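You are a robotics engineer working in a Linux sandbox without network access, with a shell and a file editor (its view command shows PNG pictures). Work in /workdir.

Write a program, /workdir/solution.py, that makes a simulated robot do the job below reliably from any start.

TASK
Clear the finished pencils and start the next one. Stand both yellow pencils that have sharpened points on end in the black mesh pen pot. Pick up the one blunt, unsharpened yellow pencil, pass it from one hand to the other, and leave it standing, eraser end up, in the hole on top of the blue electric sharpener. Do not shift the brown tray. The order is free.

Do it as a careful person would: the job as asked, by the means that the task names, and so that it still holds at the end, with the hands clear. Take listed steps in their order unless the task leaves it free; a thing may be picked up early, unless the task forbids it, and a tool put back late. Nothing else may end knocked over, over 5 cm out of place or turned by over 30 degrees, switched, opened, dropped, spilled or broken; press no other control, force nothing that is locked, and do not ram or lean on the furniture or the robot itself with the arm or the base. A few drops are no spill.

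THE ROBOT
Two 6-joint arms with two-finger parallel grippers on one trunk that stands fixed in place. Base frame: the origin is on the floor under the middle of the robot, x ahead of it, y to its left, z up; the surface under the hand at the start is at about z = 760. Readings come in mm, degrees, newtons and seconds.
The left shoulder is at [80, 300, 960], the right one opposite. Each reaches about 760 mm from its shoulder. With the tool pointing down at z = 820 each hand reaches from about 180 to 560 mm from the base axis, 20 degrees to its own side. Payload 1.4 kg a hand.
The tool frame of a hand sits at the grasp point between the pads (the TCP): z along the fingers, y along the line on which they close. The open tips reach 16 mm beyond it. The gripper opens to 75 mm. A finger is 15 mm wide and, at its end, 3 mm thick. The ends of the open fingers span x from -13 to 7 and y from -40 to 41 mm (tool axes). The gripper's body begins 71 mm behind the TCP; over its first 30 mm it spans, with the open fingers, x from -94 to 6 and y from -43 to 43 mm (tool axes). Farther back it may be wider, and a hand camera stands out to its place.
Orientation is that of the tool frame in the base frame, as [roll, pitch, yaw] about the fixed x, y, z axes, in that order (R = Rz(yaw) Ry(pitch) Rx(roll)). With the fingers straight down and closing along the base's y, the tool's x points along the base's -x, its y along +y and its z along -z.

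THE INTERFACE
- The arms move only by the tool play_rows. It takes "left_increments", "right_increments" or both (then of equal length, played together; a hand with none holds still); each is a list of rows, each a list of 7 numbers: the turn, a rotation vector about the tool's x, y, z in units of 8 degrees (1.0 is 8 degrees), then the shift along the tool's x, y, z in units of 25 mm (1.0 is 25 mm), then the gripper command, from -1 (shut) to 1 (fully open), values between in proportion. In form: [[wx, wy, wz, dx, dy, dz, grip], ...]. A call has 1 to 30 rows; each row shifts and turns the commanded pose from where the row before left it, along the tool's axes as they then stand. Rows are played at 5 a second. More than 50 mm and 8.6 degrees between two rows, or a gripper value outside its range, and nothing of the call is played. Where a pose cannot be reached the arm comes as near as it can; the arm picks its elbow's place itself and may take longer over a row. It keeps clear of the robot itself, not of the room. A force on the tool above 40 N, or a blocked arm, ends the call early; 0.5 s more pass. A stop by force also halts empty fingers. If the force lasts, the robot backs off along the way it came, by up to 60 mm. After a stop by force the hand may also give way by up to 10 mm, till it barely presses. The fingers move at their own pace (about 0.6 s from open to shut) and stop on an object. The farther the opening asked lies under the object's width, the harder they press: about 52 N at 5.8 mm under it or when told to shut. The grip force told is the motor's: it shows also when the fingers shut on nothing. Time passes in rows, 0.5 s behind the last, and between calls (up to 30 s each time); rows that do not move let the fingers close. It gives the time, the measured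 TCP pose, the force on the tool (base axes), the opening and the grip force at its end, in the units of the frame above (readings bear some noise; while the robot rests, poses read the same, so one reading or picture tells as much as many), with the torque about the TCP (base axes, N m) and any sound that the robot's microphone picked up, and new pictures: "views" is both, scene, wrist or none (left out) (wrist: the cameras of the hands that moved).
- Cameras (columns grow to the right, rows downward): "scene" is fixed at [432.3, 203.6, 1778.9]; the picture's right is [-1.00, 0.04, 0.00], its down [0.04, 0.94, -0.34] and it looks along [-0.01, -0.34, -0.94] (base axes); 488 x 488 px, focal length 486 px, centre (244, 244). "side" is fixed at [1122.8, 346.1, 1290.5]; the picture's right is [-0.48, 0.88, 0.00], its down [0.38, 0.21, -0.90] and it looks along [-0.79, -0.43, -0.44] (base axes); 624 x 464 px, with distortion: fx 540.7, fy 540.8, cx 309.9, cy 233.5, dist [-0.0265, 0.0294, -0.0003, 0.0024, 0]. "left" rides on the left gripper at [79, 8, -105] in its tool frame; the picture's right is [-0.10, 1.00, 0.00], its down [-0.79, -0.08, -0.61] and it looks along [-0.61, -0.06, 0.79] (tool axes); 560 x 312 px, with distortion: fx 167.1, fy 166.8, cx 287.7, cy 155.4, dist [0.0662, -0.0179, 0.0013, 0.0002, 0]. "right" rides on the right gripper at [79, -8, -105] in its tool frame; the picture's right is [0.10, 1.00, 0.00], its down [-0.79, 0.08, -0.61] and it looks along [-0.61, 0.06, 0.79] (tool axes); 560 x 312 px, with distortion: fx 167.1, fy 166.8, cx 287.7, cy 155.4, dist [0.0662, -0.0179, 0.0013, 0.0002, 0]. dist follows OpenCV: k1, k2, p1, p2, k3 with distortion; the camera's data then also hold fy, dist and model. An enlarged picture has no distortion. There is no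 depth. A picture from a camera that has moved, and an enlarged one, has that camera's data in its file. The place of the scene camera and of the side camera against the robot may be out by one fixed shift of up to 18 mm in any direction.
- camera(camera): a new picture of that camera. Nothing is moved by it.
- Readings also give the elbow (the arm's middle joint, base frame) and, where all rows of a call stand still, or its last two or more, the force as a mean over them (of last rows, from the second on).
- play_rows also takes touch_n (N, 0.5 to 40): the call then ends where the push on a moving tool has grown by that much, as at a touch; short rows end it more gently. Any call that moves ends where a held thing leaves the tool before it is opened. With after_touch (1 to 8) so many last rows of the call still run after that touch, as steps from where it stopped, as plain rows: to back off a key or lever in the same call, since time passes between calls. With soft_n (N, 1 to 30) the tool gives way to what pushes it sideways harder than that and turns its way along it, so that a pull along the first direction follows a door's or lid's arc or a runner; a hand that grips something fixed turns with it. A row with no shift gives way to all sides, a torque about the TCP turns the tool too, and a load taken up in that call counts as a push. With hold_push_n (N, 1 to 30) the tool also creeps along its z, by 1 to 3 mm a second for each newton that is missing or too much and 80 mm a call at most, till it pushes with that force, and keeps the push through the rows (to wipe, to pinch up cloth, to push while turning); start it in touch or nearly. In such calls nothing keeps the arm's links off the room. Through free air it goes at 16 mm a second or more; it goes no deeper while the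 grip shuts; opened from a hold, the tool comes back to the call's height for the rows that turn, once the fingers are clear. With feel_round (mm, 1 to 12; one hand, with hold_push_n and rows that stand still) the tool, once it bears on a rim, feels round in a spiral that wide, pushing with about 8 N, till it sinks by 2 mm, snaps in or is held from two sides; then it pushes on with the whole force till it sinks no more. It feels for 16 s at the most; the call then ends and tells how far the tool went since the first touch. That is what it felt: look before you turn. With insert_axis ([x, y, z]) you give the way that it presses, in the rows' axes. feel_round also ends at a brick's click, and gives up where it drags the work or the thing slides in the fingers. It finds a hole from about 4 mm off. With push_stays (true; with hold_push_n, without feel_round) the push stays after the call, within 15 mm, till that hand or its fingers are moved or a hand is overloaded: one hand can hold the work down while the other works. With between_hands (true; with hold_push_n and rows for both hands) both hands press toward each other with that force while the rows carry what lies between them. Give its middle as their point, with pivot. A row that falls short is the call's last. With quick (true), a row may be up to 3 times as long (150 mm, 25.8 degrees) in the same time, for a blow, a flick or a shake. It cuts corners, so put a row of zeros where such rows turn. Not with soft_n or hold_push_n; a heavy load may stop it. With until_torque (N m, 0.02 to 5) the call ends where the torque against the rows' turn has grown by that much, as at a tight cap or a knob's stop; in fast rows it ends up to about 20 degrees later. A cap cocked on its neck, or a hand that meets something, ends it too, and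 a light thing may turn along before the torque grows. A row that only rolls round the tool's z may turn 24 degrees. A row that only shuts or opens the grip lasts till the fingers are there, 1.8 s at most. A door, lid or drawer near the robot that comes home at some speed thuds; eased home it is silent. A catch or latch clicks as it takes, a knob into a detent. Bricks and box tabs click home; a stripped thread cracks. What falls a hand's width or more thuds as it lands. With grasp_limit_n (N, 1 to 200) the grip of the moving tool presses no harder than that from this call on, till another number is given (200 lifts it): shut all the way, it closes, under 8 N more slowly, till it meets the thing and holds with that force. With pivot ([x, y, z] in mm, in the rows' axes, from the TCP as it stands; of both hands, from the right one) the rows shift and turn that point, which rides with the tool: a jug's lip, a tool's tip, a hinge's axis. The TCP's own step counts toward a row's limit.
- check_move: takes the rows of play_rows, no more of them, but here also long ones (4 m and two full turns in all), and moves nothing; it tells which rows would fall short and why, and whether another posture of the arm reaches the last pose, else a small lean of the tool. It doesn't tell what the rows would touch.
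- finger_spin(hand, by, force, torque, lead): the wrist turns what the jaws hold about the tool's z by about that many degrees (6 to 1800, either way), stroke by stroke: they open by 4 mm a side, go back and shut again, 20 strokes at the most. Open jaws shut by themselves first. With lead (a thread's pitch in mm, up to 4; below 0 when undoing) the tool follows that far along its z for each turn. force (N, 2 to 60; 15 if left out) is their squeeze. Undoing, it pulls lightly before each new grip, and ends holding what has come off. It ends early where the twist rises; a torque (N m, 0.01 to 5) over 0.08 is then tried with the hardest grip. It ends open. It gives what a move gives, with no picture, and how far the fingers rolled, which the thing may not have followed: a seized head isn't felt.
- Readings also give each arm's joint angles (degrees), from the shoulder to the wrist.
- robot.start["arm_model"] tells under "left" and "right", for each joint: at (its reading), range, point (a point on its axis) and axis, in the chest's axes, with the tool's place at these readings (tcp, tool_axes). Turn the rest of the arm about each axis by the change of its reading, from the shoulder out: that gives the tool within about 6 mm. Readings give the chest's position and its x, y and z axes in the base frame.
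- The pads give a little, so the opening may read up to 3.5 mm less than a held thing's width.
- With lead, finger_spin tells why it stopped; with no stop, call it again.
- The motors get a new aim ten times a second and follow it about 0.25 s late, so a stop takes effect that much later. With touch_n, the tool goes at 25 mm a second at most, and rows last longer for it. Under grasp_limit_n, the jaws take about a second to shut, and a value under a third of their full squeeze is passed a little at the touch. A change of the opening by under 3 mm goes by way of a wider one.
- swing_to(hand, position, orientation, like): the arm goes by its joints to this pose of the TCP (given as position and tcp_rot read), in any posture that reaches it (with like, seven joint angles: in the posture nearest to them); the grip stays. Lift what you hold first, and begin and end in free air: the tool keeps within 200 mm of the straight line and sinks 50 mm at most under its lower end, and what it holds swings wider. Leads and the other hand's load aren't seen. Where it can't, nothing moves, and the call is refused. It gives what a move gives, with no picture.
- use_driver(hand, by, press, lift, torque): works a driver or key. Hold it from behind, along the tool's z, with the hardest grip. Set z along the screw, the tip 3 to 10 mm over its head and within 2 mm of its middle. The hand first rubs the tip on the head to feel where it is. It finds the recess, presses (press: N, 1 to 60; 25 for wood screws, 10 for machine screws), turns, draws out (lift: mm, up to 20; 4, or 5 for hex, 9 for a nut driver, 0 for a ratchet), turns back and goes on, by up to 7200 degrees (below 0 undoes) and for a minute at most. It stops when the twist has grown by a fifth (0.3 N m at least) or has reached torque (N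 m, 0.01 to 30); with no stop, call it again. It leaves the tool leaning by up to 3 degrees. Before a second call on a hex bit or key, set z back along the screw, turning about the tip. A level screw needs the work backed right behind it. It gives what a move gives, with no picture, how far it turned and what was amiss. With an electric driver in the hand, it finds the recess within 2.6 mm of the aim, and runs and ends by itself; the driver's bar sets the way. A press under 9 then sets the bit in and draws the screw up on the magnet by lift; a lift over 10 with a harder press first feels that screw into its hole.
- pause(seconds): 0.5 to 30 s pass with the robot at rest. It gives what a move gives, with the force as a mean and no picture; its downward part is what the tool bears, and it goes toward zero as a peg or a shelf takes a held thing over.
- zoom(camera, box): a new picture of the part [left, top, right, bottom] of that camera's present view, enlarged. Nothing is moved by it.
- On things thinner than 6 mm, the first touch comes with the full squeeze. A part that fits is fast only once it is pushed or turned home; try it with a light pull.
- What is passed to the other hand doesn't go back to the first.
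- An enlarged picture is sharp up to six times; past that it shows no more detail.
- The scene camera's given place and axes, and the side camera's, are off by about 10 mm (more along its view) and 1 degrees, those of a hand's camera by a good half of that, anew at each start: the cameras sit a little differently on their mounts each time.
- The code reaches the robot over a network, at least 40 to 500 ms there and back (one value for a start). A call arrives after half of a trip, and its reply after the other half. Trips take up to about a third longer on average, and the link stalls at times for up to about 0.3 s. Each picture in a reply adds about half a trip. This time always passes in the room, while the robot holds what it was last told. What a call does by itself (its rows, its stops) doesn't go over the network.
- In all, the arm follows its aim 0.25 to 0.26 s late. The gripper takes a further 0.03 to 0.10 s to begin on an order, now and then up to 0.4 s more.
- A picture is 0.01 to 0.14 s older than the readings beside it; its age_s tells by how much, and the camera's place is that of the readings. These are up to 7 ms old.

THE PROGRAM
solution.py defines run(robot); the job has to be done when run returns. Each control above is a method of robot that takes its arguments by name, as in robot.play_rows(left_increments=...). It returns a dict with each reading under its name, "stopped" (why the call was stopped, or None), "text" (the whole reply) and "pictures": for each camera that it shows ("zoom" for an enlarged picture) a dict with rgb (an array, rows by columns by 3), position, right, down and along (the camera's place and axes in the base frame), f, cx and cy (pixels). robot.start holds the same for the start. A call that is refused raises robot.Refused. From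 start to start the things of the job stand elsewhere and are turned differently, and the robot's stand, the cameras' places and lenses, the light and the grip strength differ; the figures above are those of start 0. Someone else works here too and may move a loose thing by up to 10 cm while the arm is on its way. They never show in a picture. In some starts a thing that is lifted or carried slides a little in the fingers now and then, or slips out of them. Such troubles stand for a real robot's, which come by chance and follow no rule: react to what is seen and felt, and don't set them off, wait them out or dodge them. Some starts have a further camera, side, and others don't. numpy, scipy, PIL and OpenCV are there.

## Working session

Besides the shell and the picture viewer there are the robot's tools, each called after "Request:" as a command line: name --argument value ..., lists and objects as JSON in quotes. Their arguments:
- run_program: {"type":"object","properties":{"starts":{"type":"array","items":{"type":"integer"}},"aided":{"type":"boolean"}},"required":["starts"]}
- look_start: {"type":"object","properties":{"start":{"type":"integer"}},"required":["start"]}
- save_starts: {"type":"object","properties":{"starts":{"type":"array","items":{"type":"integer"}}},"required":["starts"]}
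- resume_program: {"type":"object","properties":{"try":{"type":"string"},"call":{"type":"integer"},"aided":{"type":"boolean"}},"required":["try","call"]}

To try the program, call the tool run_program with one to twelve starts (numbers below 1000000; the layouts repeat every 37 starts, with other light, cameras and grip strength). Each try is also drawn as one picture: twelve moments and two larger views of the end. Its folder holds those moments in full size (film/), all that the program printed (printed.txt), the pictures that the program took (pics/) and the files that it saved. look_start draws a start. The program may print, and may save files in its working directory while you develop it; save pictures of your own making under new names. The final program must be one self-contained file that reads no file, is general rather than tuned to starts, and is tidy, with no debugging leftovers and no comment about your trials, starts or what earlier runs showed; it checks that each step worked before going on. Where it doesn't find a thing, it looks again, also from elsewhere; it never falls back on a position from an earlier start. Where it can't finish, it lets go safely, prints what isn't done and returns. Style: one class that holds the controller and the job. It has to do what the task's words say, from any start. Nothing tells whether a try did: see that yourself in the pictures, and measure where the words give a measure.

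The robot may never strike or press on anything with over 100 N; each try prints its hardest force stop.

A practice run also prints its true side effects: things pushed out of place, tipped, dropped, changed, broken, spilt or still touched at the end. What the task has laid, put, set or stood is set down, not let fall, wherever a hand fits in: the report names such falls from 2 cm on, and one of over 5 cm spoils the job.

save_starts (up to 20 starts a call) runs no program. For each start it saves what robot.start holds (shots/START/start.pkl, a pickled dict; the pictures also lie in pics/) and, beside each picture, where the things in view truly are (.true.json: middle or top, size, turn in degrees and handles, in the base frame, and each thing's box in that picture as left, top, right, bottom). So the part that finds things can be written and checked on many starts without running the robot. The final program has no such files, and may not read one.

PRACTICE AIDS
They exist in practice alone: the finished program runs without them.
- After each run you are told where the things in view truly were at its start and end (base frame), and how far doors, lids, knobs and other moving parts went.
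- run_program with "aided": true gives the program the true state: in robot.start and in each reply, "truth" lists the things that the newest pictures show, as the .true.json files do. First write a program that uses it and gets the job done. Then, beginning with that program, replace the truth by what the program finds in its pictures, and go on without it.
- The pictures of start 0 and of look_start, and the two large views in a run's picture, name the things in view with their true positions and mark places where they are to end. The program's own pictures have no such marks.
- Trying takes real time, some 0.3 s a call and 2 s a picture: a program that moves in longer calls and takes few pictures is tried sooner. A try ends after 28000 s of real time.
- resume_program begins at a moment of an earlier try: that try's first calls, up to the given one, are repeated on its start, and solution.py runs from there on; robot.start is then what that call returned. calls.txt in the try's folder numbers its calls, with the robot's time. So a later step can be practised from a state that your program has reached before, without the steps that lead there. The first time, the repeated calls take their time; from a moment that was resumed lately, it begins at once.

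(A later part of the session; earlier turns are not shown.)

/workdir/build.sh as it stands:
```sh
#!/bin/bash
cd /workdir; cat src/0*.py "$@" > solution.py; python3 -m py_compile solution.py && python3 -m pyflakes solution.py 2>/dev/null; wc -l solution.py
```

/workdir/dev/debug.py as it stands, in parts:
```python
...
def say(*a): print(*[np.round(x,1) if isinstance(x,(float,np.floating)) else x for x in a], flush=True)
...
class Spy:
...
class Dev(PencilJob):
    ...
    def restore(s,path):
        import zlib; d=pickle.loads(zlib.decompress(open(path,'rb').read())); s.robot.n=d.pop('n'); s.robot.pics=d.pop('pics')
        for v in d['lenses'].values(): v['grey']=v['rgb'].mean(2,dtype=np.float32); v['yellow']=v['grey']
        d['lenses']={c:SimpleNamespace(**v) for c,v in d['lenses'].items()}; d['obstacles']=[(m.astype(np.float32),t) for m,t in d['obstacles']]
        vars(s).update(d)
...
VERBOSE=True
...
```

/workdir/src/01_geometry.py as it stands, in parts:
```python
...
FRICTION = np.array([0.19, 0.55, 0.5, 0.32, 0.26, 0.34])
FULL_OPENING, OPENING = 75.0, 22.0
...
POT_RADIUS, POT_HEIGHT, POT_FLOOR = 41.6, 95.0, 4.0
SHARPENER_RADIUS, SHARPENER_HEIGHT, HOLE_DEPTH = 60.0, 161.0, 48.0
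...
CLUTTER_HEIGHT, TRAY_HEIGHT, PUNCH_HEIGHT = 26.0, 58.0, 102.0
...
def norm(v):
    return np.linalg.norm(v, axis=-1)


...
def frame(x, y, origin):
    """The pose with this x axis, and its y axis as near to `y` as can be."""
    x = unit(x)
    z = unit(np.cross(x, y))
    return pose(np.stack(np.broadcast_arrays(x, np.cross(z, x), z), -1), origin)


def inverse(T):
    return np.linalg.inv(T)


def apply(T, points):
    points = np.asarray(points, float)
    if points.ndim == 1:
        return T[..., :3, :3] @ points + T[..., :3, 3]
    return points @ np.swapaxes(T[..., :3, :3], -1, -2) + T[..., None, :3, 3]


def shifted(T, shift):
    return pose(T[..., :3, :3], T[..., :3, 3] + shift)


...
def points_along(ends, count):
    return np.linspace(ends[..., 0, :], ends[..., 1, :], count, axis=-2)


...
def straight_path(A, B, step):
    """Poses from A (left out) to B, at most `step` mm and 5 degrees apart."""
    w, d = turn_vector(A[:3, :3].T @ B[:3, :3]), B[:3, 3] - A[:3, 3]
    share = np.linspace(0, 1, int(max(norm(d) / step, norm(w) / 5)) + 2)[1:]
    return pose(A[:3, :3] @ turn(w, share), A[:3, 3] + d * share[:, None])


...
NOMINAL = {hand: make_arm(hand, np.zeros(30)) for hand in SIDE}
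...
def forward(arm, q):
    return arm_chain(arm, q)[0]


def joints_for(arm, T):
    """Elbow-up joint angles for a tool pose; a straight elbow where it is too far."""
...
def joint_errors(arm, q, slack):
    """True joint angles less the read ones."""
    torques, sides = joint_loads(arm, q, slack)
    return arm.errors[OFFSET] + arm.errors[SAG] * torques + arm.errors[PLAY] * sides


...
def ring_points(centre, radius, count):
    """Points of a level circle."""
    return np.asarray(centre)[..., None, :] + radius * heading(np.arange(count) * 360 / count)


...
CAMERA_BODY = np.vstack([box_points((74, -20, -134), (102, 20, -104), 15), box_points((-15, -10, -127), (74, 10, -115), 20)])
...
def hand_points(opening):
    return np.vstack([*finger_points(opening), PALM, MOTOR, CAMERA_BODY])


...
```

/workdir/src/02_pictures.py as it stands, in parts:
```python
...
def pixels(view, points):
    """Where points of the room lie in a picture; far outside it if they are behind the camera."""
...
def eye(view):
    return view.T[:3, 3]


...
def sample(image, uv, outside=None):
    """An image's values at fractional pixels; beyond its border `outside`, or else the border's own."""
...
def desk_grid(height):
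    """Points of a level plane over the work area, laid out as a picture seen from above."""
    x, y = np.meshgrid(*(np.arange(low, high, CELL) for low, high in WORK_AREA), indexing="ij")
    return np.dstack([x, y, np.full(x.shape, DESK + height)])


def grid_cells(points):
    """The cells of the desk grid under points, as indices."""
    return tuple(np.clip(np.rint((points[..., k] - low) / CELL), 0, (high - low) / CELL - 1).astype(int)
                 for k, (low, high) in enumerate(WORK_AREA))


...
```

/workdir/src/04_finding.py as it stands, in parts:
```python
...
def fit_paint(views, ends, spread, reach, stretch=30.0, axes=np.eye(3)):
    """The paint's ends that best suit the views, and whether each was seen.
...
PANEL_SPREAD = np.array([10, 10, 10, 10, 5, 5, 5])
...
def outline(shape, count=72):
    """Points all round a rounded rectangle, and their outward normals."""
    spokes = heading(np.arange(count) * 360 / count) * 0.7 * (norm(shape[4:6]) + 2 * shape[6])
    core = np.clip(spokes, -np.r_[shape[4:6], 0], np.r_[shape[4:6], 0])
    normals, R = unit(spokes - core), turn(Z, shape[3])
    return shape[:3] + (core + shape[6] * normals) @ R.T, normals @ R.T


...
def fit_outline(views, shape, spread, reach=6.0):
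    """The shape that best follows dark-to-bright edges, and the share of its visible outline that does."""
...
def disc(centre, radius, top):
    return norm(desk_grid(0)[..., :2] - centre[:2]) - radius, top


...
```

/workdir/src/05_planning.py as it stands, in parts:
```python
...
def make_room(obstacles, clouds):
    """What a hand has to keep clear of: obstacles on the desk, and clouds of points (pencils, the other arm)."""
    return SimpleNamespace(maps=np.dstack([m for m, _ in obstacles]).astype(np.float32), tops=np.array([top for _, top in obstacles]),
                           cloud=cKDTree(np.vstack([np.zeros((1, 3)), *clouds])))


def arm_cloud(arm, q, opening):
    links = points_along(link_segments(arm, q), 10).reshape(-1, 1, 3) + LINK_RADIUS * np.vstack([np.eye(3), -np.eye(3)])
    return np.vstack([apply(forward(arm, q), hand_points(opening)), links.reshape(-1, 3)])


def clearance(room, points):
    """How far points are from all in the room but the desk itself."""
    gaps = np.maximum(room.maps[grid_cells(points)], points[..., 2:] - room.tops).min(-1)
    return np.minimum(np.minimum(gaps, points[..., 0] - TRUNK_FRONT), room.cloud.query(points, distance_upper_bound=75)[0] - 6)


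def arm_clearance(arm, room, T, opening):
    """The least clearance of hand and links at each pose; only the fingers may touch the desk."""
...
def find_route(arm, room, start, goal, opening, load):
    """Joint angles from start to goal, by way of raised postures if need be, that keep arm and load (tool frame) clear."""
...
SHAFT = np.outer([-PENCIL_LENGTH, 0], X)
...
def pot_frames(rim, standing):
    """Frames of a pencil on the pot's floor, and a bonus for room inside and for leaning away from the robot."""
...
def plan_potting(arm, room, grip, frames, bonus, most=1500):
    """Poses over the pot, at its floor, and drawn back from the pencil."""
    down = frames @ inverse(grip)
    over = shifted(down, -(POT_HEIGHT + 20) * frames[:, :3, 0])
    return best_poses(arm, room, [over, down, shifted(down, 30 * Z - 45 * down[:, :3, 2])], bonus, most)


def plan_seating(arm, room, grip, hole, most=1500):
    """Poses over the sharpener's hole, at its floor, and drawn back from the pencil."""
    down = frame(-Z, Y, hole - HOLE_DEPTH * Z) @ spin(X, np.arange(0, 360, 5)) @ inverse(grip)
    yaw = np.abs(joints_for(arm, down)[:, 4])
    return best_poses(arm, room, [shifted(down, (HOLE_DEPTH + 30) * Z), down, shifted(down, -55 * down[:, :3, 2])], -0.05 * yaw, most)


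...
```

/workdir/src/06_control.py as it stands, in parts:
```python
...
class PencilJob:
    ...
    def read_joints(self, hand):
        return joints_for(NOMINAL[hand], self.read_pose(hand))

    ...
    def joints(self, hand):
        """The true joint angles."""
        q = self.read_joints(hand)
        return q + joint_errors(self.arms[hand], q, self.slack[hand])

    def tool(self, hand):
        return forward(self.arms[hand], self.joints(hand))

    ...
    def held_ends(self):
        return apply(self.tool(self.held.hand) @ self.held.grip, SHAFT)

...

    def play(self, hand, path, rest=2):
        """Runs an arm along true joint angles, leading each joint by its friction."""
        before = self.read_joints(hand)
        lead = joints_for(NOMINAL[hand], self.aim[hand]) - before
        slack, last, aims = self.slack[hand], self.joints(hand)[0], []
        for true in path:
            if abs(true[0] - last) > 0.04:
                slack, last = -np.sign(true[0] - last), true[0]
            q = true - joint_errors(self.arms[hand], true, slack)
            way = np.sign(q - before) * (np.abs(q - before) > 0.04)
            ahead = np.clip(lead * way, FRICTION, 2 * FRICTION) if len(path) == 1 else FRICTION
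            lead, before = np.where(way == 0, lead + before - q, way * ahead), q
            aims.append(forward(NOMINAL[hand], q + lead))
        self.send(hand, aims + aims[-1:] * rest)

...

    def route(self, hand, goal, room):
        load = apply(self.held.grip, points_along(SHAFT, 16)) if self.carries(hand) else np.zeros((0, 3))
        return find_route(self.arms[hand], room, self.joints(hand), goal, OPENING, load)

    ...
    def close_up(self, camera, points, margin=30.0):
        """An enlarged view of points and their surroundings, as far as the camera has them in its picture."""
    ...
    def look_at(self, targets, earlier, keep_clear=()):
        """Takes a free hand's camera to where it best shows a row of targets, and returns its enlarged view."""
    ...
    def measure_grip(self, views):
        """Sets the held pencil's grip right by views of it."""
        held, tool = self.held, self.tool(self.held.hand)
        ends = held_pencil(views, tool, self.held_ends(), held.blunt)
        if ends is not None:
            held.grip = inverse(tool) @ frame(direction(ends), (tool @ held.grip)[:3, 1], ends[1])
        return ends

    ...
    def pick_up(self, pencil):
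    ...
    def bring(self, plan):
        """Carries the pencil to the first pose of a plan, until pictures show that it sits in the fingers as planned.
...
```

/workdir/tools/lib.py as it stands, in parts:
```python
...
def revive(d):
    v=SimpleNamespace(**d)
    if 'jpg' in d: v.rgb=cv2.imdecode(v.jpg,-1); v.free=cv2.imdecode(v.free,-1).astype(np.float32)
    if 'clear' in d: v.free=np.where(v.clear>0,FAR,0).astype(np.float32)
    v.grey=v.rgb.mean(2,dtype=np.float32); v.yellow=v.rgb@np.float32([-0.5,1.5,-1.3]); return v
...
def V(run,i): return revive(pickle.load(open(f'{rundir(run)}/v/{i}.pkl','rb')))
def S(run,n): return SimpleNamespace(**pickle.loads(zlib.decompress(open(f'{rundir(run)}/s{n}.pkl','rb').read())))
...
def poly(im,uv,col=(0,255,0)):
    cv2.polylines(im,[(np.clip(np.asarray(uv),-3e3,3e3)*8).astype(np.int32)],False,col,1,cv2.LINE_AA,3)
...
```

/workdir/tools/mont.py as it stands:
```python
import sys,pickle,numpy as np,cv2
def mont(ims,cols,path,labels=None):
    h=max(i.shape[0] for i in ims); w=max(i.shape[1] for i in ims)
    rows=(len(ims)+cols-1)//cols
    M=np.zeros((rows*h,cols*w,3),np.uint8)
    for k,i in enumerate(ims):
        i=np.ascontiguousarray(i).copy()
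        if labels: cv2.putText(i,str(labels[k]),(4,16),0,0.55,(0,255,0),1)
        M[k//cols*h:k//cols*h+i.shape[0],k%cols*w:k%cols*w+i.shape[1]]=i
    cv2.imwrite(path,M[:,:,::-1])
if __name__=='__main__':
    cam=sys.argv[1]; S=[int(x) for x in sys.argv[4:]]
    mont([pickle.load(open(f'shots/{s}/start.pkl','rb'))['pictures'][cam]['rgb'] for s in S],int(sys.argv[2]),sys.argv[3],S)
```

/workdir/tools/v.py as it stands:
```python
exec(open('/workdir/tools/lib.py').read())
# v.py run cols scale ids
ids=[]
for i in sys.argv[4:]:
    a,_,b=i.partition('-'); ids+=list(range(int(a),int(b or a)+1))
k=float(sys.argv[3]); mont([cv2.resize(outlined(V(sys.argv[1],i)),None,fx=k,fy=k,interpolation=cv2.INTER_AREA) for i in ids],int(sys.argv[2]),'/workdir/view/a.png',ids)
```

View /workdir/view/a.png

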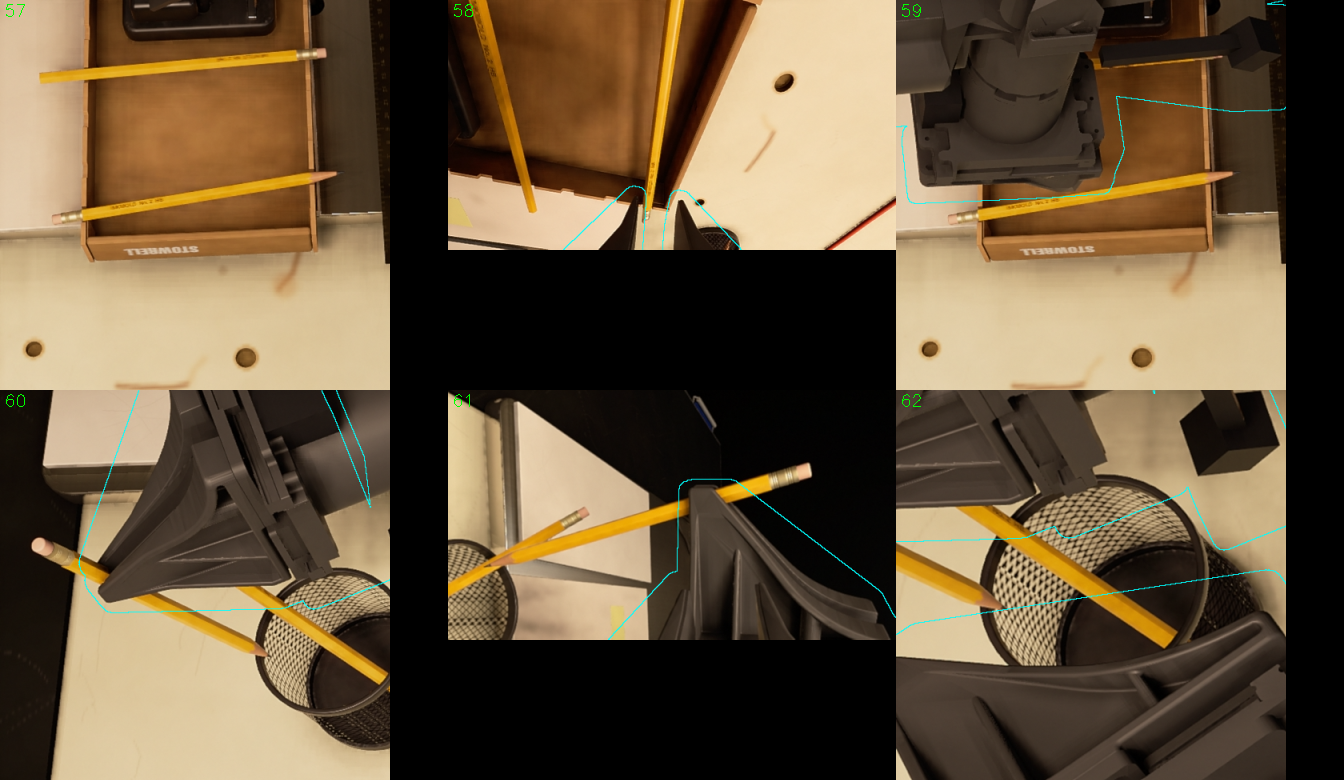

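```bash
cd /workdir; cat > dev/resume.py <<'EOF'

SNAP='/workdir/runs/007_start0/s118.pkl'
class Track(Dev):
    def send(s,hand,aims,**o):
        for i in range(0,len(aims),3):
            super().send(hand,aims[i:i+3],**o)
            tr=s.robot.robot.camera(camera='scene')['truth']; tr=tr['things'] if isinstance(tr,dict) else tr
            say('      ',s.tool(hand)[:3,3],s.now[hand+'_grip_width'],[(t['name'][:8],t['centre']) for t in tr if t['name'] in('pencil tray',) or t['name']=='sharpened pencil' and t['centre'][0]<650],np.array(s.now[hand+'_force']))
    def travel(s,hand,goal):
        f=Track.send; Track.send=Dev.send
        try: super().travel(hand,goal)
        finally: Track.send=f
def run(robot):
    job=Track(Spy(robot)); job.restore(SNAP); say(sorted(robot.camera(camera='scene').keys()))
    job.pick_up(min(job.lying,key=lambda p:p.blunt))
EOF
./build.sh dev/debug.py dev/resume.py
```

```text
1676 solution.py
```

Request:
resume_program --try "007_start0" --call 118 --aided true

```text
start 0: the program ran to its end; ended at 272 s after 34 calls; force stops 0; side effects: tray pencil is still touched; picture: runs/008_start0/film.png
truly, at the start (base frame, mm): sharpened pencil middle [364.0, -19.0, 764.0], turned 146.0 degrees; pen pot top [728.0, -79.0, 764.0], turned 29.0 degrees; sharpened pencil middle [534.0, -202.0, 820.0], turned -173.0 degrees; unsharpened pencil middle [544.0, -295.0, 821.0], turned 2.0 degrees; electric sharpener hole top [423.0, 141.0, 872.0], turned -96.0 degrees; steel ruler middle [403.0, -321.0, 780.0], turned -90.0 degrees; shavings bin middle [410.0, 153.0, 859.0], turned -96.0 degrees; hole punch lever middle [525.0, -388.0, 846.0], turned to -0.0 degrees (shut 0.0, open 16.0); sharpener rotor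 middle [423.0, 141.0, 874.0], turned to -0.0 degrees (shut 0.0, open 360.0); pencil tray middle [535.0, -312.0, 802.0], turned -90.0 degrees; sharpener lead middle [498.0, 222.0, 771.0]; electric pencil sharpener middle [423.0, 141.0, 840.0], turned -96.0 degrees; hole punch middle [535.0, -388.0, 807.0], turned -90.0 degrees; eraser middle [360.0, 440.0, 766.0], turned -65.0 degrees; small barrel plug middle [414.0, 87.0, 781.0], turned -6.0 degrees; square work board middle [611.0, -351.0, 782.0], turned -89.0 degrees
truly, at the end (base frame, mm): sharpened pencil middle [745.0, -89.0, 841.0], turned 153.0 degrees; pen pot top [728.0, -79.0, 764.0], turned 29.0 degrees; sharpened pencil middle [504.0, -207.0, 873.0], turned -172.0 degrees; unsharpened pencil middle [544.0, -295.0, 821.0], turned 2.0 degrees; electric sharpener hole top [423.0, 141.0, 872.0], turned -96.0 degrees; pencil tray middle [535.0, -312.0, 802.0], turned -90.0 degrees; hole punch lever middle [525.0, -388.0, 846.0], turned to -0.0 degrees (shut 0.0, open 16.0); square work board middle [611.0, -351.0, 782.0], turned -89.0 degrees; hole punch middle [535.0, -388.0, 807.0], turned -90.0 degrees; steel ruler middle [403.0, -321.0, 780.0], turned -90.0 degrees; pen pot middle [728.0, -79.0, 809.0], turned 29.0 degrees; sticky note middle [710.0, -400.0, 785.0], turned -90.0 degrees; small barrel plug middle [414.0, 87.0, 781.0], turned -6.0 degrees; eraser middle [360.0, 440.0, 766.0], turned -65.0 degrees; electric pencil sharpener middle [423.0, 141.0, 840.0], turned -96.0 degrees; sharpener rotor middle [423.0, 141.0, 874.0], turned to -0.0 degrees (shut 0.0, open 360.0)
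truly, parts that move: hole punch lever turns from 0 (shut) to 16 (open) degrees: -0 at the start, -0 to -0 on the way, -0 at the end; sharpener rotor turns from 0 (shut) to 360 (open) degrees: -0 at the start, -0 to -0 on the way, -0 at the end; outlet switch turns from -9 (shut) to 9 (open) degrees: 9 at the start, 9 to 9 on the way, 9 at the end; clamp lever turns from -3 (shut) to 75 (open) degrees: -0.5 at the start, -0.5 to -0.5 on the way, -0.5 at the end
['pictures', 'stopped', 'taken', 'text', 'truth']
[c118 p57 t241 r241] pick_up
   pick right at135.0 ang-16.0 y[0. 0.] dep0.4 [ 640.1 -190.3  820.4  451.5 -213.4  820.9] 
       [ 574.9 -197.4  851.1] 21.9 [('sharpene', [534.0, -202.0, 820.0]), ('pencil t', [535.0, -312.0, 802.0])] [7.9 2.1 1.1]
       [ 574.6 -197.7  850.5] 21.9 [('sharpene', [534.0, -202.0, 820.0]), ('pencil t', [535.0, -312.0, 802.0])] [1.4 0.3 0. ]
       [ 569.6 -198.9  843.5] 21.9 [('sharpene', [534.0, -202.0, 820.0]), ('pencil t', [535.0, -312.0, 802.0])] [ 5.   0.3 -1.1]
       [ 571.6 -197.3  849.8] 21.9 [('sharpene', [534.0, -202.0, 820.0]), ('pencil t', [535.0, -312.0, 802.0])] [-3.6 -0.9 -0.8]
       [ 569.9 -197.9  845. ] 21.9 [('sharpene', [534.0, -202.0, 820.0]), ('pencil t', [535.0, -312.0, 802.0])] [-2.9 -0.9 -1. ]
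       [ 571.3 -199.6  848.4] 21.9 [('sharpene', [534.0, -202.0, 820.0]), ('pencil t', [535.0, -312.0, 802.0])] [-7.1 -0.6 -0.5]
   settle r 6 miss [-0.5 -1.4  0. ] 0.3deg F[-7.1 -0.6 -0.5]
       [ 576.6 -199.1  843.2] 21.9 [('sharpene', [534.0, -202.0, 820.0]), ('pencil t', [535.0, -312.0, 802.0])] [2.3 1.7 1.3]
       [ 578.7 -198.6  836.3] 21.9 [('sharpene', [534.0, -202.0, 820.0]), ('pencil t', [535.0, -312.0, 802.0])] [-2.4 -0.7  0.2]
       [ 582.5 -198.   831. ] 21.9 [('sharpene', [534.0, -202.0, 820.0]), ('pencil t', [535.0, -312.0, 802.0])] [-2.1  1.1  0.8]
       [ 582.5 -198.   830.9] 21.9 [('sharpene', [534.0, -202.0, 820.0]), ('pencil t', [535.0, -312.0, 802.0])] [-3.4  0.1  0.9]
   line r [ 580.4 -197.1  828.4] miss [ 2.  -0.9  2.5] 0.4deg F[-3.4  0.1  0.9]
       [ 584.3 -197.6  830.9] 7.0 [('sharpene', [534.0, -202.0, 820.0]), ('pencil t', [535.0, -312.0, 802.0])] [1.8 0.6 1.9]
       [ 584.3 -197.6  830.8] 7.0 [('sharpene', [534.0, -202.0, 820.0]), ('pencil t', [535.0, -312.0, 802.0])] [2.5 0.3 1.9]
   shut r 7.0 51.9
       [ 570.1 -200.   852.2] 7.0 [('sharpene', [521.0, -205.0, 841.0]), ('pencil t', [535.0, -312.0, 802.0])] [8.9 1.9 0.8]
       [ 556.1 -202.1  875.9] 7.0 [('sharpene', [506.0, -207.0, 866.0]), ('pencil t', [535.0, -312.0, 802.0])] [-6.3 -1.  -2. ]
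       [ 553.1 -202.   883.2] 7.0 [('sharpene', [504.0, -207.0, 873.0]), ('pencil t', [535.0, -312.0, 802.0])] [6.2 0.6 0.9]
```

```bash
cd /workdir; cat > solution.py <<'EOF'
def run(robot):
    robot.camera(camera='scene')
EOF
OMP_NUM_THREADS=1 python3 tools/v.py 007 3 0.7 63-68
```

```text
(no output)
```

Request:
resume_program --try "007_start0" --call 129

```text
start 0: the program ran to its end; ended at 264 s after 1 calls; force stops 0; side effects: tray pencil is still touched; picture: runs/009_start0/film.png
truly, at the start (base frame, mm): sharpened pencil middle [364.0, -19.0, 764.0], turned 146.0 degrees; pen pot top [728.0, -79.0, 764.0], turned 29.0 degrees; sharpened pencil middle [534.0, -202.0, 820.0], turned -173.0 degrees; unsharpened pencil middle [544.0, -295.0, 821.0], turned 2.0 degrees; electric sharpener hole top [423.0, 141.0, 872.0], turned -96.0 degrees; steel ruler middle [403.0, -321.0, 780.0], turned -90.0 degrees; shavings bin middle [410.0, 153.0, 859.0], turned -96.0 degrees; hole punch lever middle [525.0, -388.0, 846.0], turned to -0.0 degrees (shut 0.0, open 16.0); sharpener rotor middle [423.0, 141.0, 874.0], turned to -0.0 degrees (shut 0.0, open 360.0); pencil tray middle [535.0, -312.0, 802.0], turned -90.0 degrees; sharpener lead middle [498.0, 222.0, 771.0]; electric pencil sharpener middle [423.0, 141.0, 840.0], turned -96.0 degrees; hole punch middle [535.0, -388.0, 807.0], turned -90.0 degrees; eraser middle [360.0, 440.0, 766.0], turned -65.0 degrees; small barrel plug middle [414.0, 87.0, 781.0], turned -6.0 degrees; square work board middle [611.0, -351.0, 782.0], turned -89.0 degrees
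truly, at the end (base frame, mm): sharpened pencil middle [745.0, -89.0, 841.0], turned 153.0 degrees; pen pot top [728.0, -79.0, 764.0], turned 29.0 degrees; sharpened pencil middle [506.0, -207.0, 874.0], turned -173.0 degrees; unsharpened pencil middle [544.0, -295.0, 821.0], turned 2.0 degrees; electric sharpener hole top [423.0, 141.0, 872.0], turned -96.0 degrees; pencil tray middle [535.0, -312.0, 802.0], turned -90.0 degrees; hole punch lever middle [525.0, -387.0, 846.0], turned to -0.0 degrees (shut 0.0, open 16.0); square work board middle [612.0, -351.0, 782.0], turned -89.0 degrees; hole punch middle [535.0, -387.0, 807.0], turned -90.0 degrees; steel ruler middle [403.0, -321.0, 780.0], turned -90.0 degrees; pen pot middle [728.0, -79.0, 809.0], turned 29.0 degrees; sticky note middle [710.0, -400.0, 785.0], turned -90.0 degrees; small barrel plug middle [414.0, 87.0, 781.0], turned -6.0 degrees; eraser middle [360.0, 440.0, 766.0], turned -65.0 degrees; electric pencil sharpener middle [423.0, 141.0, 840.0], turned -96.0 degrees; sharpener rotor middle [423.0, 141.0, 874.0], turned to -0.0 degrees (shut 0.0, open 360.0)
truly, parts that move: hole punch lever turns from 0 (shut) to 16 (open) degrees: -0 at the start, -0 to -0 on the way, -0 at the end; sharpener rotor turns from 0 (shut) to 360 (open) degrees: -0 at the start, -0 to -0 on the way, -0 at the end
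```

View /workdir/view/a.png

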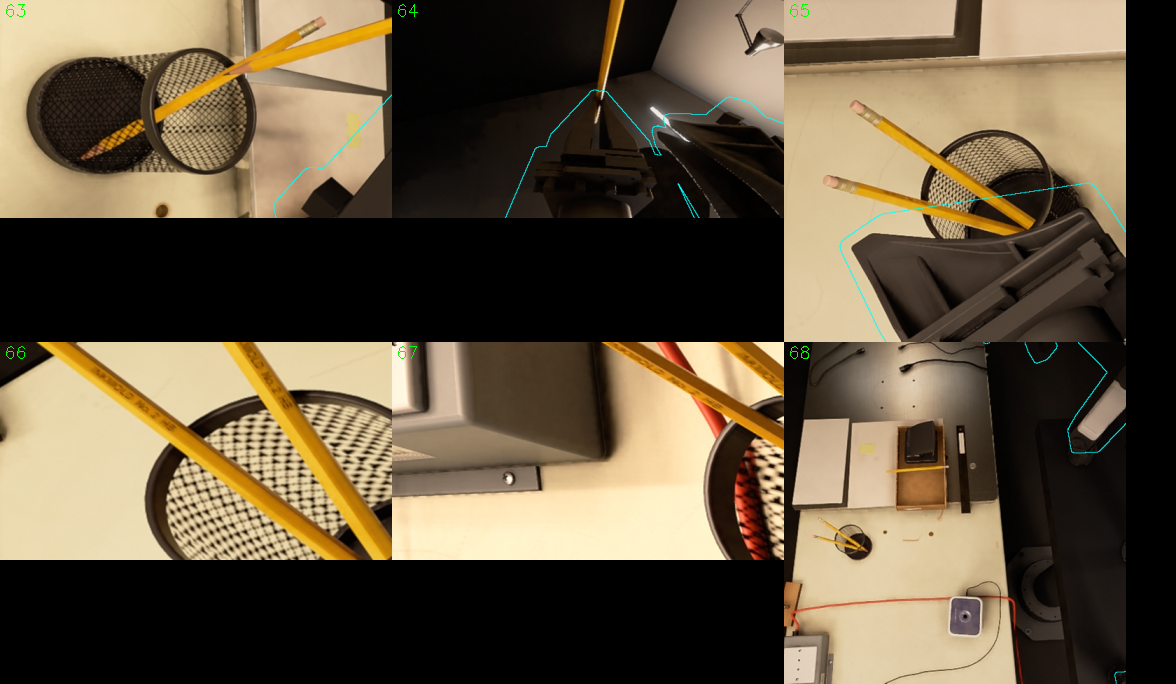

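```bash
cd /workdir; cat > tools/a1.py <<'EOF'
exec(open('/workdir/tools/lib.py').read())
s=S('007',129); s.obstacles=[(m.astype(np.float32),t) for m,t in s.obstacles]
arm=s.arms['right']; v=V('007',60)
room=make_room(s.obstacles+[disc(s.pot,POT_RADIUS,s.pot[2])],[points_along(p.ends,25) for p in s.lying])
q0=joints_for(NOMINAL['right'],s.aim['right']); q0+=joint_errors(arm,q0,0)
s2=V('007',63); print(s2.camera); q1=joints_for(arm,s2.tool)
load=apply(s.held.grip,points_along(SHAFT,16))
P=find_route(arm,room,q0,q1,OPENING,load); print(q0,q1)
for q in P:
    T=forward(arm,q); e=apply(T@s.held.grip,SHAFT); print(q,T[:3,3].round(),e.ravel().round(),arm_clearance(arm,room,T,22).round(),clearance(room,apply(T,load)).min().round())
sc=revive(dict(s.lenses['scene'])); im=sample(sc.rgb,pixels(sc,desk_grid(TRAY_HEIGHT))).copy()
for (d,top),c in zip(s.obstacles,((0,255,255),(0,255,0),(255,0,255))): im[(d<0)&(d>-2.1)]=c
mont([im],1,'view/b.png')
EOF
python3 tools/a1.py
```

```text
left
[11.6 51.  39.3 74.9  1.4  4.3] [  38.6   75.2    0.   117.    78.6 -164.5]
[12.2 51.5 38.4 76.   3.3  0.2] [ 551. -203.  890.] [ 610. -192.  882.  424. -228.  884.] 54.0 64.0
[12.9 52.1 37.4 77.   5.1 -3.9] [ 551. -206.  890.] [ 609. -191.  881.  425. -241.  887.] 53.0 51.0
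[13.5 52.7 36.5 78.   7.  -8.1] [ 551. -209.  890.] [ 607. -190.  880.  428. -253.  890.] 53.0 39.0
[ 14.2  53.3  35.5  79.    8.9 -12.2] [ 551. -212.  891.] [ 606. -190.  879.  432. -264.  895.] 54.0 32.0
[ 14.9  53.9  34.5  80.1  10.8 -16.3] [ 551. -214.  892.] [ 604. -189.  879.  436. -275.  900.] 55.0 35.0
[ 15.5  54.5  33.6  81.1  12.7 -20.4] [ 552. -217.  894.] [ 603. -188.  878.  442. -286.  907.] 56.0 40.0
[ 16.2  55.1  32.6  82.1  14.6 -24.5] [ 552. -219.  896.] [ 601. -188.  878.  448. -295.  914.] 58.0 45.0
[ 16.8  55.7  31.7  83.1  16.5 -28.6] [ 553. -221.  899.] [ 599. -187.  878.  455. -303.  922.] 61.0 51.0
[ 17.5  56.3  30.7  84.2  18.3 -32.8] [ 555. -223.  901.] [ 597. -187.  878.  463. -310.  931.] 63.0 55.0
[ 18.1  56.9  29.7  85.2  20.2 -36.9] [ 556. -224.  904.] [ 596. -187.  878.  472. -316.  941.] 65.0 60.0
[ 18.8  57.5  28.8  86.2  22.1 -41. ] [ 558. -225.  908.] [ 594. -186.  879.  481. -321.  951.] 68.0 61.0
[ 19.5  58.   27.8  87.2  24.  -45.1] [ 559. -226.  911.] [ 592. -186.  879.  491. -324.  961.] 71.0 61.0
[ 20.1  58.6  26.9  88.3  25.9 -49.2] [ 561. -226.  915.] [ 590. -186.  880.  501. -326.  972.] 74.0 62.0
[ 20.8  59.2  25.9  89.3  27.8 -53.3] [ 563. -226.  919.] [ 589. -186.  882.  512. -327.  983.] 78.0 64.0
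[ 21.4  59.8  24.9  90.3  29.6 -57.5] [ 566. -225.  923.] [ 587. -185.  883.  524. -326.  994.] 82.0 65.0
[ 22.1  60.4  24.   91.3  31.5 -61.6] [ 568. -224.  928.] [ 585. -185.  884.  535. -323. 1005.] 86.0 66.0
[ 22.8  61.   23.   92.4  33.4 -65.7] [ 570. -222.  932.] [ 583. -185.  886.  547. -319. 1015.] 90.0 68.0
[ 23.4  61.6  22.1  93.4  35.3 -69.8] [ 573. -220.  936.] [ 582. -185.  888.  558. -314. 1026.] 93.0 70.0
[ 24.1  62.2  21.1  94.4  37.2 -73.9] [ 575. -218.  941.] [ 580. -184.  890.  570. -307. 1035.] 93.0 72.0
[ 24.7  62.8  20.1  95.4  39.1 -78. ] [ 577. -215.  945.] [ 579. -184.  893.  582. -298. 1045.] 93.0 75.0
[ 25.4  63.4  19.2  96.5  41.  -82.1] [ 580. -211.  949.] [ 577. -184.  896.  593. -289. 1053.] 93.0 78.0
[ 26.   64.   18.2  97.5  42.8 -86.3] [ 582. -207.  954.] [ 576. -183.  898.  604. -278. 1061.] 93.0 80.0
[ 26.7  64.5  17.3  98.5  44.7 -90.4] [ 584. -203.  958.] [ 574. -183.  902.  615. -265. 1068.] 93.0 84.0
[ 27.4  65.1  16.3  99.5  46.6 -94.5] [ 586. -198.  962.] [ 573. -182.  905.  625. -252. 1074.] 93.0 87.0
[ 28.   65.7  15.4 100.6  48.5 -98.6] [ 588. -194.  965.] [ 571. -181.  909.  635. -238. 1079.] 92.0 91.0
[  28.7   66.3   14.4  101.6   50.4 -102.7] [ 590. -188.  969.] [ 570. -180.  912.  644. -223. 1082.] 92.0 94.0
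[  29.3   66.9   13.4  102.6   52.3 -106.8] [ 592. -183.  973.] [ 569. -179.  917.  652. -207. 1085.] 91.0 99.0
[  30.    67.5   12.5  103.7   54.1 -111. ] [ 593. -177.  976.] [ 568. -178.  921.  660. -191. 1087.] 91.0 103.0
[  30.7   68.1   11.5  104.7   56.  -115.1] [ 594. -171.  979.] [ 567. -177.  925.  666. -174. 1087.] 90.0 107.0
[  31.3   68.7   10.6  105.7   57.9 -119.2] [ 595. -164.  982.] [ 566. -176.  930.  672. -157. 1087.] 90.0 112.0
[  32.    69.3    9.6  106.7   59.8 -123.3] [ 596. -158.  984.] [ 565. -174.  935.  677. -140. 1085.] 89.0 117.0
[  32.6   69.9    8.6  107.8   61.7 -127.4] [ 597. -151.  987.] [ 564. -172.  940.  681. -123. 1082.] 88.0 121.0
[  33.3   70.4    7.7  108.8   63.6 -131.5] [ 597. -144.  989.] [ 563. -170.  945.  684. -106. 1078.] 87.0 124.0
[  34.    71.     6.7  109.8   65.5 -135.7] [ 597. -138.  991.] [ 563. -167.  951.  686.  -90. 1073.] 86.0 125.0
[  34.6   71.6    5.8  110.8   67.3 -139.8] [ 597. -131.  993.] [ 562. -165.  956.  687.  -74. 1067.] 85.0 123.0
[  35.3   72.2    4.8  111.9   69.2 -143.9] [ 596. -124.  994.] [ 561. -162.  962.  687.  -58. 1060.] 84.0 125.0
[  35.9   72.8    3.8  112.9   71.1 -148. ] [ 595. -117.  996.] [ 561. -158.  968.  687.  -44. 1052.] 83.0 128.0
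[  36.6   73.4    2.9  113.9   73.  -152.1] [ 594. -111.  997.] [ 560. -155.  974.  685.  -30. 1043.] 82.0 131.0
[  37.2   74.     1.9  114.9   74.9 -156.2] [ 593. -104.  998.] [ 559. -151.  980.  683.  -17. 1034.] 81.0 130.0
[  37.9   74.6    1.   116.    76.8 -160.4] [591. -98. 999.] [ 558. -147.  986.  679.   -6. 1024.] 79.0 134.0
[  38.6   75.2    0.   117.    78.6 -164.5] [ 589.  -91. 1000.] [ 558. -142.  992.  675.    5. 1014.] 78.0 138.0
```

```bash
cd /workdir; cat > tools/a1.py <<'EOF'
exec(open('/workdir/tools/lib.py').read())
s=S('007',129); s.obstacles=[(m.astype(np.float32),t) for m,t in s.obstacles]
arm=s.arms['right']
room=make_room(s.obstacles+[disc(s.pot,POT_RADIUS,s.pot[2])],[points_along(p.ends,25) for p in s.lying+[SimpleNamespace(ends=e) for e in s.potted]])
P,m=plan_potting(arm,room,s.held.grip,*pot_frames(s.pot[:3],s.potted)); print(m,V('007',64).tool[:3,3])
sc=revive(dict(s.lenses['scene'])); im=sample(sc.rgb,pixels(sc,desk_grid(TRAY_HEIGHT))).copy()
for (d,top),c in zip(s.obstacles,((0,255,255),(0,255,0),(255,0,255))): im[(d<0)&(d>-2.1)]=c
for T in P:
    pts=apply(T,hand_points(22)); c=clearance(room,pts); k=c.argmin(); print(T[:3,3],joints_for(arm,T),c.min(),pts[k],hand_points(22)[k],arm_clearance(arm,room,T,22), apply(T,CAMERA_BODY).min(0))
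    low=pts[pts[:,2]<825]; im[grid_cells(low)]=(255,0,0)
mont([cv2.resize(im[60:340,40:330],None,fx=2,fy=2)],1,'view/b.png')
EOF
python3 tools/a1.py
```

```text
9.87873197811671 [ 773.8  -67.5 1019.5]
[ 773.3  -67.9 1009.4] [ 16.2  64.4  37.3 -15.7  -6.9   5.5] 39.21776907253604 [ 672.4 -123.2  895.7] [ 102.  -20. -124.] 39.21776907253604 [ 646.  -130.3  894.8]
[749.4 -67.9 896.9] [ 16.9  70.4  52.6 -37.   -6.2   5.5] 21.741252056057814 [756.5 -82.7 888.6] [  7. -17.   0.] 18.342779925281548 [ 622.1 -130.3  782.3]
[708.2 -85.5 923. ] [ 16.3  57.8  72.4 -44.2  -6.8   5.5] 21.0 [ 596.8 -147.9  836.2] [  74.  -20. -134.] 21.0 [ 580.9 -147.9  808.4]
```

View /workdir/view/b.png

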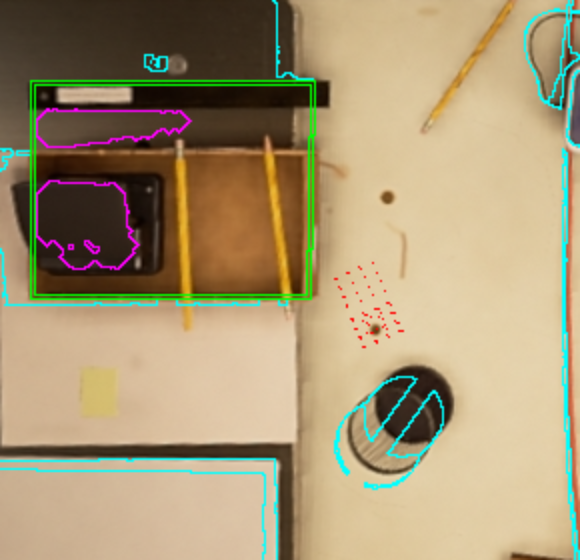

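```bash
cd /workdir; sed -n '189,206p' runs/007_start0/calls.txt | tr '\n' ';'; python3 - <<'EOF'
p='/workdir/src/06_control.py'; s=open(p).read()
a=s.index("    def play(self"); b=s.index("    def route(self")
s=s[:a]+'''    def play(self, hand, path):
        """Runs an arm along true joint angles, leading each joint by its friction."""
        before = self.read_joints(hand)
        lead = joints_for(NOMINAL[hand], self.aim[hand]) - before
        slack, last, aims = self.slack[hand], self.joints(hand)[0], []
        for true in path:
            if abs(true[0] - last) > 0.04:
                slack, last = -np.sign(true[0] - last), true[0]
            q = true - joint_errors(self.arms[hand], true, slack)
            lead, before = np.where(np.abs(q - before) > 0.04, np.sign(q - before) * FRICTION, lead + before - q), q
            aims.append(forward(NOMINAL[hand], q + lead))
        self.send(hand, aims + aims[-1:] * 2)

    def line(self, hand, goal, step=15.0):
        self.play(hand, joints_for(self.arms[hand], straight_path(self.tool(hand), goal, step)))

    def nudge(self, hand, goal):
        """Eases the arm toward a pose nearby; a joint that already leans that way keeps its lead."""
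        aim, q = joints_for(NOMINAL[hand], self.aim[hand]), self.read_joints(hand)
        miss = joints_for(self.arms[hand], goal) - self.joints(hand)
        lead = np.sign(miss) * np.clip((aim - q) * np.sign(miss), 0.7 * FRICTION, 3 * FRICTION)
        aims = list(forward(NOMINAL[hand], np.linspace(aim, np.where(np.abs(miss) > 0.04, q + miss + lead, aim), 5)[1:]))
        self.send(hand, aims + aims[-1:])

    def settle(self, hand, goal, tolerance):
        """Corrects until the readings show the hand at a pose nearby."""
        for _ in range(5):
            if norm(self.tool(hand)[:3, 3] - goal[:3, 3]) > tolerance:
                self.nudge(hand, goal)

'''+s[b:]
open(p,'w').write(s)
EOF
cat > dev/resume.py <<'EOF'

SNAP='/workdir/runs/007_start0/s189.pkl'
def run(robot):
    self=Dev(Spy(robot)); self.restore(SNAP)
    global VERBOSE; VERBOSE=False
    hand, room, hole = self.held.hand, self.room(), self.sharpener[:3]
    (over, down, back), _ = self.bring(lambda grip: plan_seating(self.arms[hand], room, grip, hole)[0])
    self.line(hand, over)
    later = [arm_cloud(self.arms[hand], joints_for(self.arms[hand], T), OPENING) for T in (down, back)]
    targets, views = hole + np.outer(np.linspace(0, 100, 8), Z), []
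    for _ in range(2):
        views += self.look_at(targets, views, later)
    panel, share = fit_outline(views, self.sharpener, PANEL_SPREAD * [1, 1, 1, 1, 0.01, 0.01, 0.01], 4.0)
    self.measure_grip(views); say('panel',panel[:3],share,hole, joints_for(self.arms[hand],down))
    down = frame(-Z, (down @ self.held.grip)[:3, 1], panel[:3] - HOLE_DEPTH * Z) @ inverse(self.held.grip)
    def tip(): return self.held_ends()[1]-panel[:3]
    for off in ([0,0],[2,0],[0,2],[-2,0],[0,-2],[4,0],[0,4],[-4,0],[0,-4]):
        D=shifted(down,np.r_[off,0])
        self.line(hand,shifted(D,(HOLE_DEPTH+12)*Z),8.); out=[tip()]
        for h in (8,4,4,4,0,-4,-8,-12):
            self.nudge(hand,shifted(D,(HOLE_DEPTH+h)*Z)); out.append(tip())
        self.nudge(hand,shifted(D,(HOLE_DEPTH-17)*Z)); out.append(tip())
        self.close_up('right',targets[:3],15)
        say(off,*out,np.array(self.now[hand+'_force']))
        self.line(hand,shifted(self.tool(hand),30*Z),3.)
EOF
./build.sh dev/debug.py dev/resume.py
```

```text
189 410.3 s play_rows;190 416.0 s play_rows;191 421.1 s play_rows;192 421.3 s zoom;193 428.4 s play_rows;194 430.3 s play_rows;195 430.4 s zoom;196 431.9 s play_rows;197 438.4 s play_rows;198 438.5 s zoom;199 444.6 s play_rows;200 444.8 s zoom;201 446.5 s play_rows;202 447.8 s play_rows;203 449.1 s play_rows;204 450.4 s play_rows;205 457.1 s play_rows;206 459.6 s play_rows;1691 solution.py
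```

Request:
resume_program --try "007_start0" --call 189

```text
start 0: the program ran to its end; ended at 624 s after 119 calls; force stops 0; side effects: tray pencil is still touched; picture: runs/010_start0/film.png
truly, at the start (base frame, mm): sharpened pencil middle [364.0, -19.0, 764.0], turned 146.0 degrees; pen pot top [728.0, -79.0, 764.0], turned 29.0 degrees; sharpened pencil middle [534.0, -202.0, 820.0], turned -173.0 degrees; unsharpened pencil middle [544.0, -295.0, 821.0], turned 2.0 degrees; electric sharpener hole top [423.0, 141.0, 872.0], turned -96.0 degrees; steel ruler middle [403.0, -321.0, 780.0], turned -90.0 degrees; shavings bin middle [410.0, 153.0, 859.0], turned -96.0 degrees; hole punch lever middle [525.0, -388.0, 846.0], turned to -0.0 degrees (shut 0.0, open 16.0); sharpener rotor middle [423.0, 141.0, 874.0], turned to -0.0 degrees (shut 0.0, open 360.0); pencil tray middle [535.0, -312.0, 802.0], turned -90.0 degrees; sharpener lead middle [498.0, 222.0, 771.0]; electric pencil sharpener middle [423.0, 141.0, 840.0], turned -96.0 degrees; hole punch middle [535.0, -388.0, 807.0], turned -90.0 degrees; eraser middle [360.0, 440.0, 766.0], turned -65.0 degrees; small barrel plug middle [414.0, 87.0, 781.0], turned -6.0 degrees; square work board middle [611.0, -351.0, 782.0], turned -89.0 degrees
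truly, at the end (base frame, mm): sharpened pencil middle [745.0, -89.0, 841.0], turned 154.0 degrees; pen pot top [728.0, -79.0, 764.0], turned 29.0 degrees; sharpened pencil middle [748.0, -67.0, 844.0], turned 175.0 degrees; unsharpened pencil middle [427.0, 130.0, 1043.0], turned -43.0 degrees; electric sharpener hole top [423.0, 141.0, 872.0], turned -96.0 degrees; sharpener rotor middle [423.0, 141.0, 874.0], turned to 0.0 degrees (shut 0.0, open 360.0); shavings bin middle [406.0, 154.0, 859.0], turned -96.0 degrees; electric pencil sharpener middle [423.0, 141.0, 840.0], turned -96.0 degrees; small barrel plug middle [414.0, 87.0, 781.0], turned -6.0 degrees; sharpener lead middle [498.0, 222.0, 771.0]; extension cord middle [484.0, 131.0, 710.0]; eraser middle [360.0, 440.0, 766.0], turned -65.0 degrees; pen pot middle [728.0, -79.0, 809.0], turned 29.0 degrees; marker pen middle [600.0, 400.0, 769.0], turned -10.0 degrees
truly, parts that move: hole punch lever turns from 0 (shut) to 16 (open) degrees: -0 at the start, -0 to -0 on the way, -0 at the end; sharpener rotor turns from 0 (shut) to 360 (open) degrees: -0 at the start, -0 to -0 on the way, 0 at the end; clamp lever turns from -3 (shut) to 75 (open) degrees: -0.5 at the start, -0.5 to -0.5 on the way, -0.5 at the end
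   grip [82, 83] at95.0 ang16.0 y[0. 0.] dep1.4 -> at96.0 ang14.4 y[-0.1 -0.2] dep3.7
   grip [84, 85] at96.0 ang14.4 y[-0.1 -0.2] dep3.7 -> at96.8 ang15.1 y[1.7 1.4] dep2.1
panel [432.7 140.4 921.3] 0.8 [432.7 140.9 921. ] [-27.8  -9.9 137.6 -21.6 -12.1  -4.1]
[0, 0] [-1.3  1.4  6.6] [-0.7 -0.7  7.4] [-1.9 -0.3  0.3] [-1.4  1.2  0.6] [0.9 0.2 5.1] [-0.6  1.4 -3.1] [-0.6  1.5 -5.8] [-0.7  0.8 -9.9] [ -0.6   0.1 -14.1] [ -0.6   0.5 -20.2] [0.2 0.8 3.1]
[2, 0] [0.8 0.5 6. ] [2.  0.7 7.3] [ 1.8  0.3 -0.2] [ 1.5 -0.4  1. ] [ 2.  -1.   4.9] [ 1.7 -0.8 -2.4] [ 3.7 -0.6 -2.3] [ 5.8 -2.4 -2.7] [ 7.6 -2.9 -3. ] [11.3 -3.9 -2.7] [-1.5  1.5  4.6]
[0, 2] [-0.8  1.1 10.5] [-0.5  2.9  3. ] [0.3 3.3 2. ] [-0.4  2.2  2.4] [-0.8  1.   2.6] [-0.9  1.9 -3.9] [-0.3  1.9 -6.7] [  0.1   2.7 -11.6] [ -0.6   1.7 -13.1] [ -0.1   2.3 -19.6] [ 0.1 -0.1  2.1]
[-2, 0] [-2.4 -1.  10.2] [-2.4  0.1  5.1] [-2.7 -0.1  3. ] [-2.9 -0.1  0.9] [-3.6 -1.5  1.2] [-2.2 -1.2 -2.5] [ 0.1 -1.6 -2.3] [ 2.2 -2.4 -2.6] [ 3.6 -2.2 -3.1] [ 7.8 -3.8 -2.9] [-1.3  1.6  3.6]
[0, -2] [-0.6 -2.7  7.8] [-1.3 -2.5  5.3] [-0.4 -1.2  1.3] [-0.6 -2.   1.1] [-0.3 -1.8  2.6] [ 0.3 -2.4 -2.3] [ 2.2 -2.7 -2.7] [ 3.9 -4.2 -2.7] [ 5.9 -5.1 -2.7] [ 9.4 -5.3 -2.8] [-0.8  1.1  4.9]
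[4, 0] [ 4.7 -0.5  9.5] [3.6 0.5 6.8] [4.4 1.9 1.4] [ 2.8 -1.6  1.1] [ 3.9 -1.2  3.4] [ 4.3 -0.1 -2.2] [ 6.3 -2.3 -2.5] [ 8.1 -2.8 -2.6] [ 9.9 -2.8 -2.9] [14.2 -3.4 -2.4] [-0.7  0.4  5.2]
[0, 4] [ 0.2  3.9 10.2] [0.3 5.1 4.7] [-0.4  5.   1.6] [0.1 5.6 2.7] [-0.5  2.7  3.2] [-1.2  2.6 -3.7] [ 0.9  2.8 -5.6] [ 2.4  2.5 -6.2] [  1.2   3.2 -12.6] [  1.2   2.7 -16.8] [0.2 0.3 2.3]
[-4, 0] [-4.1 -0.2 11.4] [-4.5 -0.1  5.4] [-5.  -1.2  0.7] [-3.6 -0.7  3. ] [-5.2 -1.4  2.1] [-3.8 -0.8 -2.4] [-3.4 -0.5 -2.4] [ 0.1 -2.3 -2.8] [ 2.4 -2.9 -3.2] [ 5.7 -3.  -2.8] [-1.8  2.   2.8]
[0, -4] [ 0.1 -4.9  8.1] [-1.1 -5.5  5.7] [-0.7 -3.5  2.8] [-1.3 -3.  -0.4] [ 0.5 -3.7  4.3] [ 0.1 -3.7 -2.3] [ 0.7 -4.1 -2.6] [ 4.2 -5.  -2.7] [ 6.8 -7.5 -2.7] [ 8.4 -8.5 -2.9] [-2.1  0.7  3.9]
```

```bash
cd /workdir; ls runs/010_start0 runs/010_start0/v; cat > tools/a1.py <<'EOF'
exec(open('/workdir/tools/lib.py').read())
s=S('007',189); views=[V('010',84),V('010',85)]
panel,share=fit_outline(views,s.sharpener,PANEL_SPREAD*[1,1,1,1,.01,.01,.01],4.); print(panel,share)
e,seen=fit_paint(views,panel[:3]+np.outer([200,30],Z),np.array([15,15,15]),8.,1.); print(e-panel[:3],seen,[eye(v)-panel[:3] for v in views])
ims=[]
for v in views+[V('010',86),V('010',87)]:
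    k=1.5; im=cv2.resize(v.rgb,None,fx=k,fy=k,interpolation=cv2.INTER_CUBIC); P=lambda p:(pixels(v,p)+.5)*k-.5
    poly(im,P(outline(panel)[0])); poly(im,P(ring_points(panel[:3],4.5,24)),(255,0,255)); poly(im,P(ring_points(panel[:3],14,24)),(255,0,255))
    if len(ims)<2: poly(im,P(e),(255,0,0)); poly(im,P(ring_points(e[1],3.7,12)),(255,0,0))
    ims.append(im)
mont(ims,2,'view/a.png')
EOF
python3 tools/a1.py
```

```text
runs/010_start0:
calls.txt
film
film.png
pics
printed.txt
solution.py
v

runs/010_start0/v:
82.pkl
83.pkl
84.pkl
85.pkl
86.pkl
87.pkl
88.pkl
89.pkl
90.pkl
91.pkl
92.pkl
93.pkl
94.pkl
[432.7 140.4 921.3  82.6  29.3  23.4  11.3] 0.8
[[ -4.    4.5 195.1]
 [ -1.7   3.5  25.1]] [False  True] [array([   0.4, -195.8,  183.5]), array([ 218. , -137. ,  226.8])]
```

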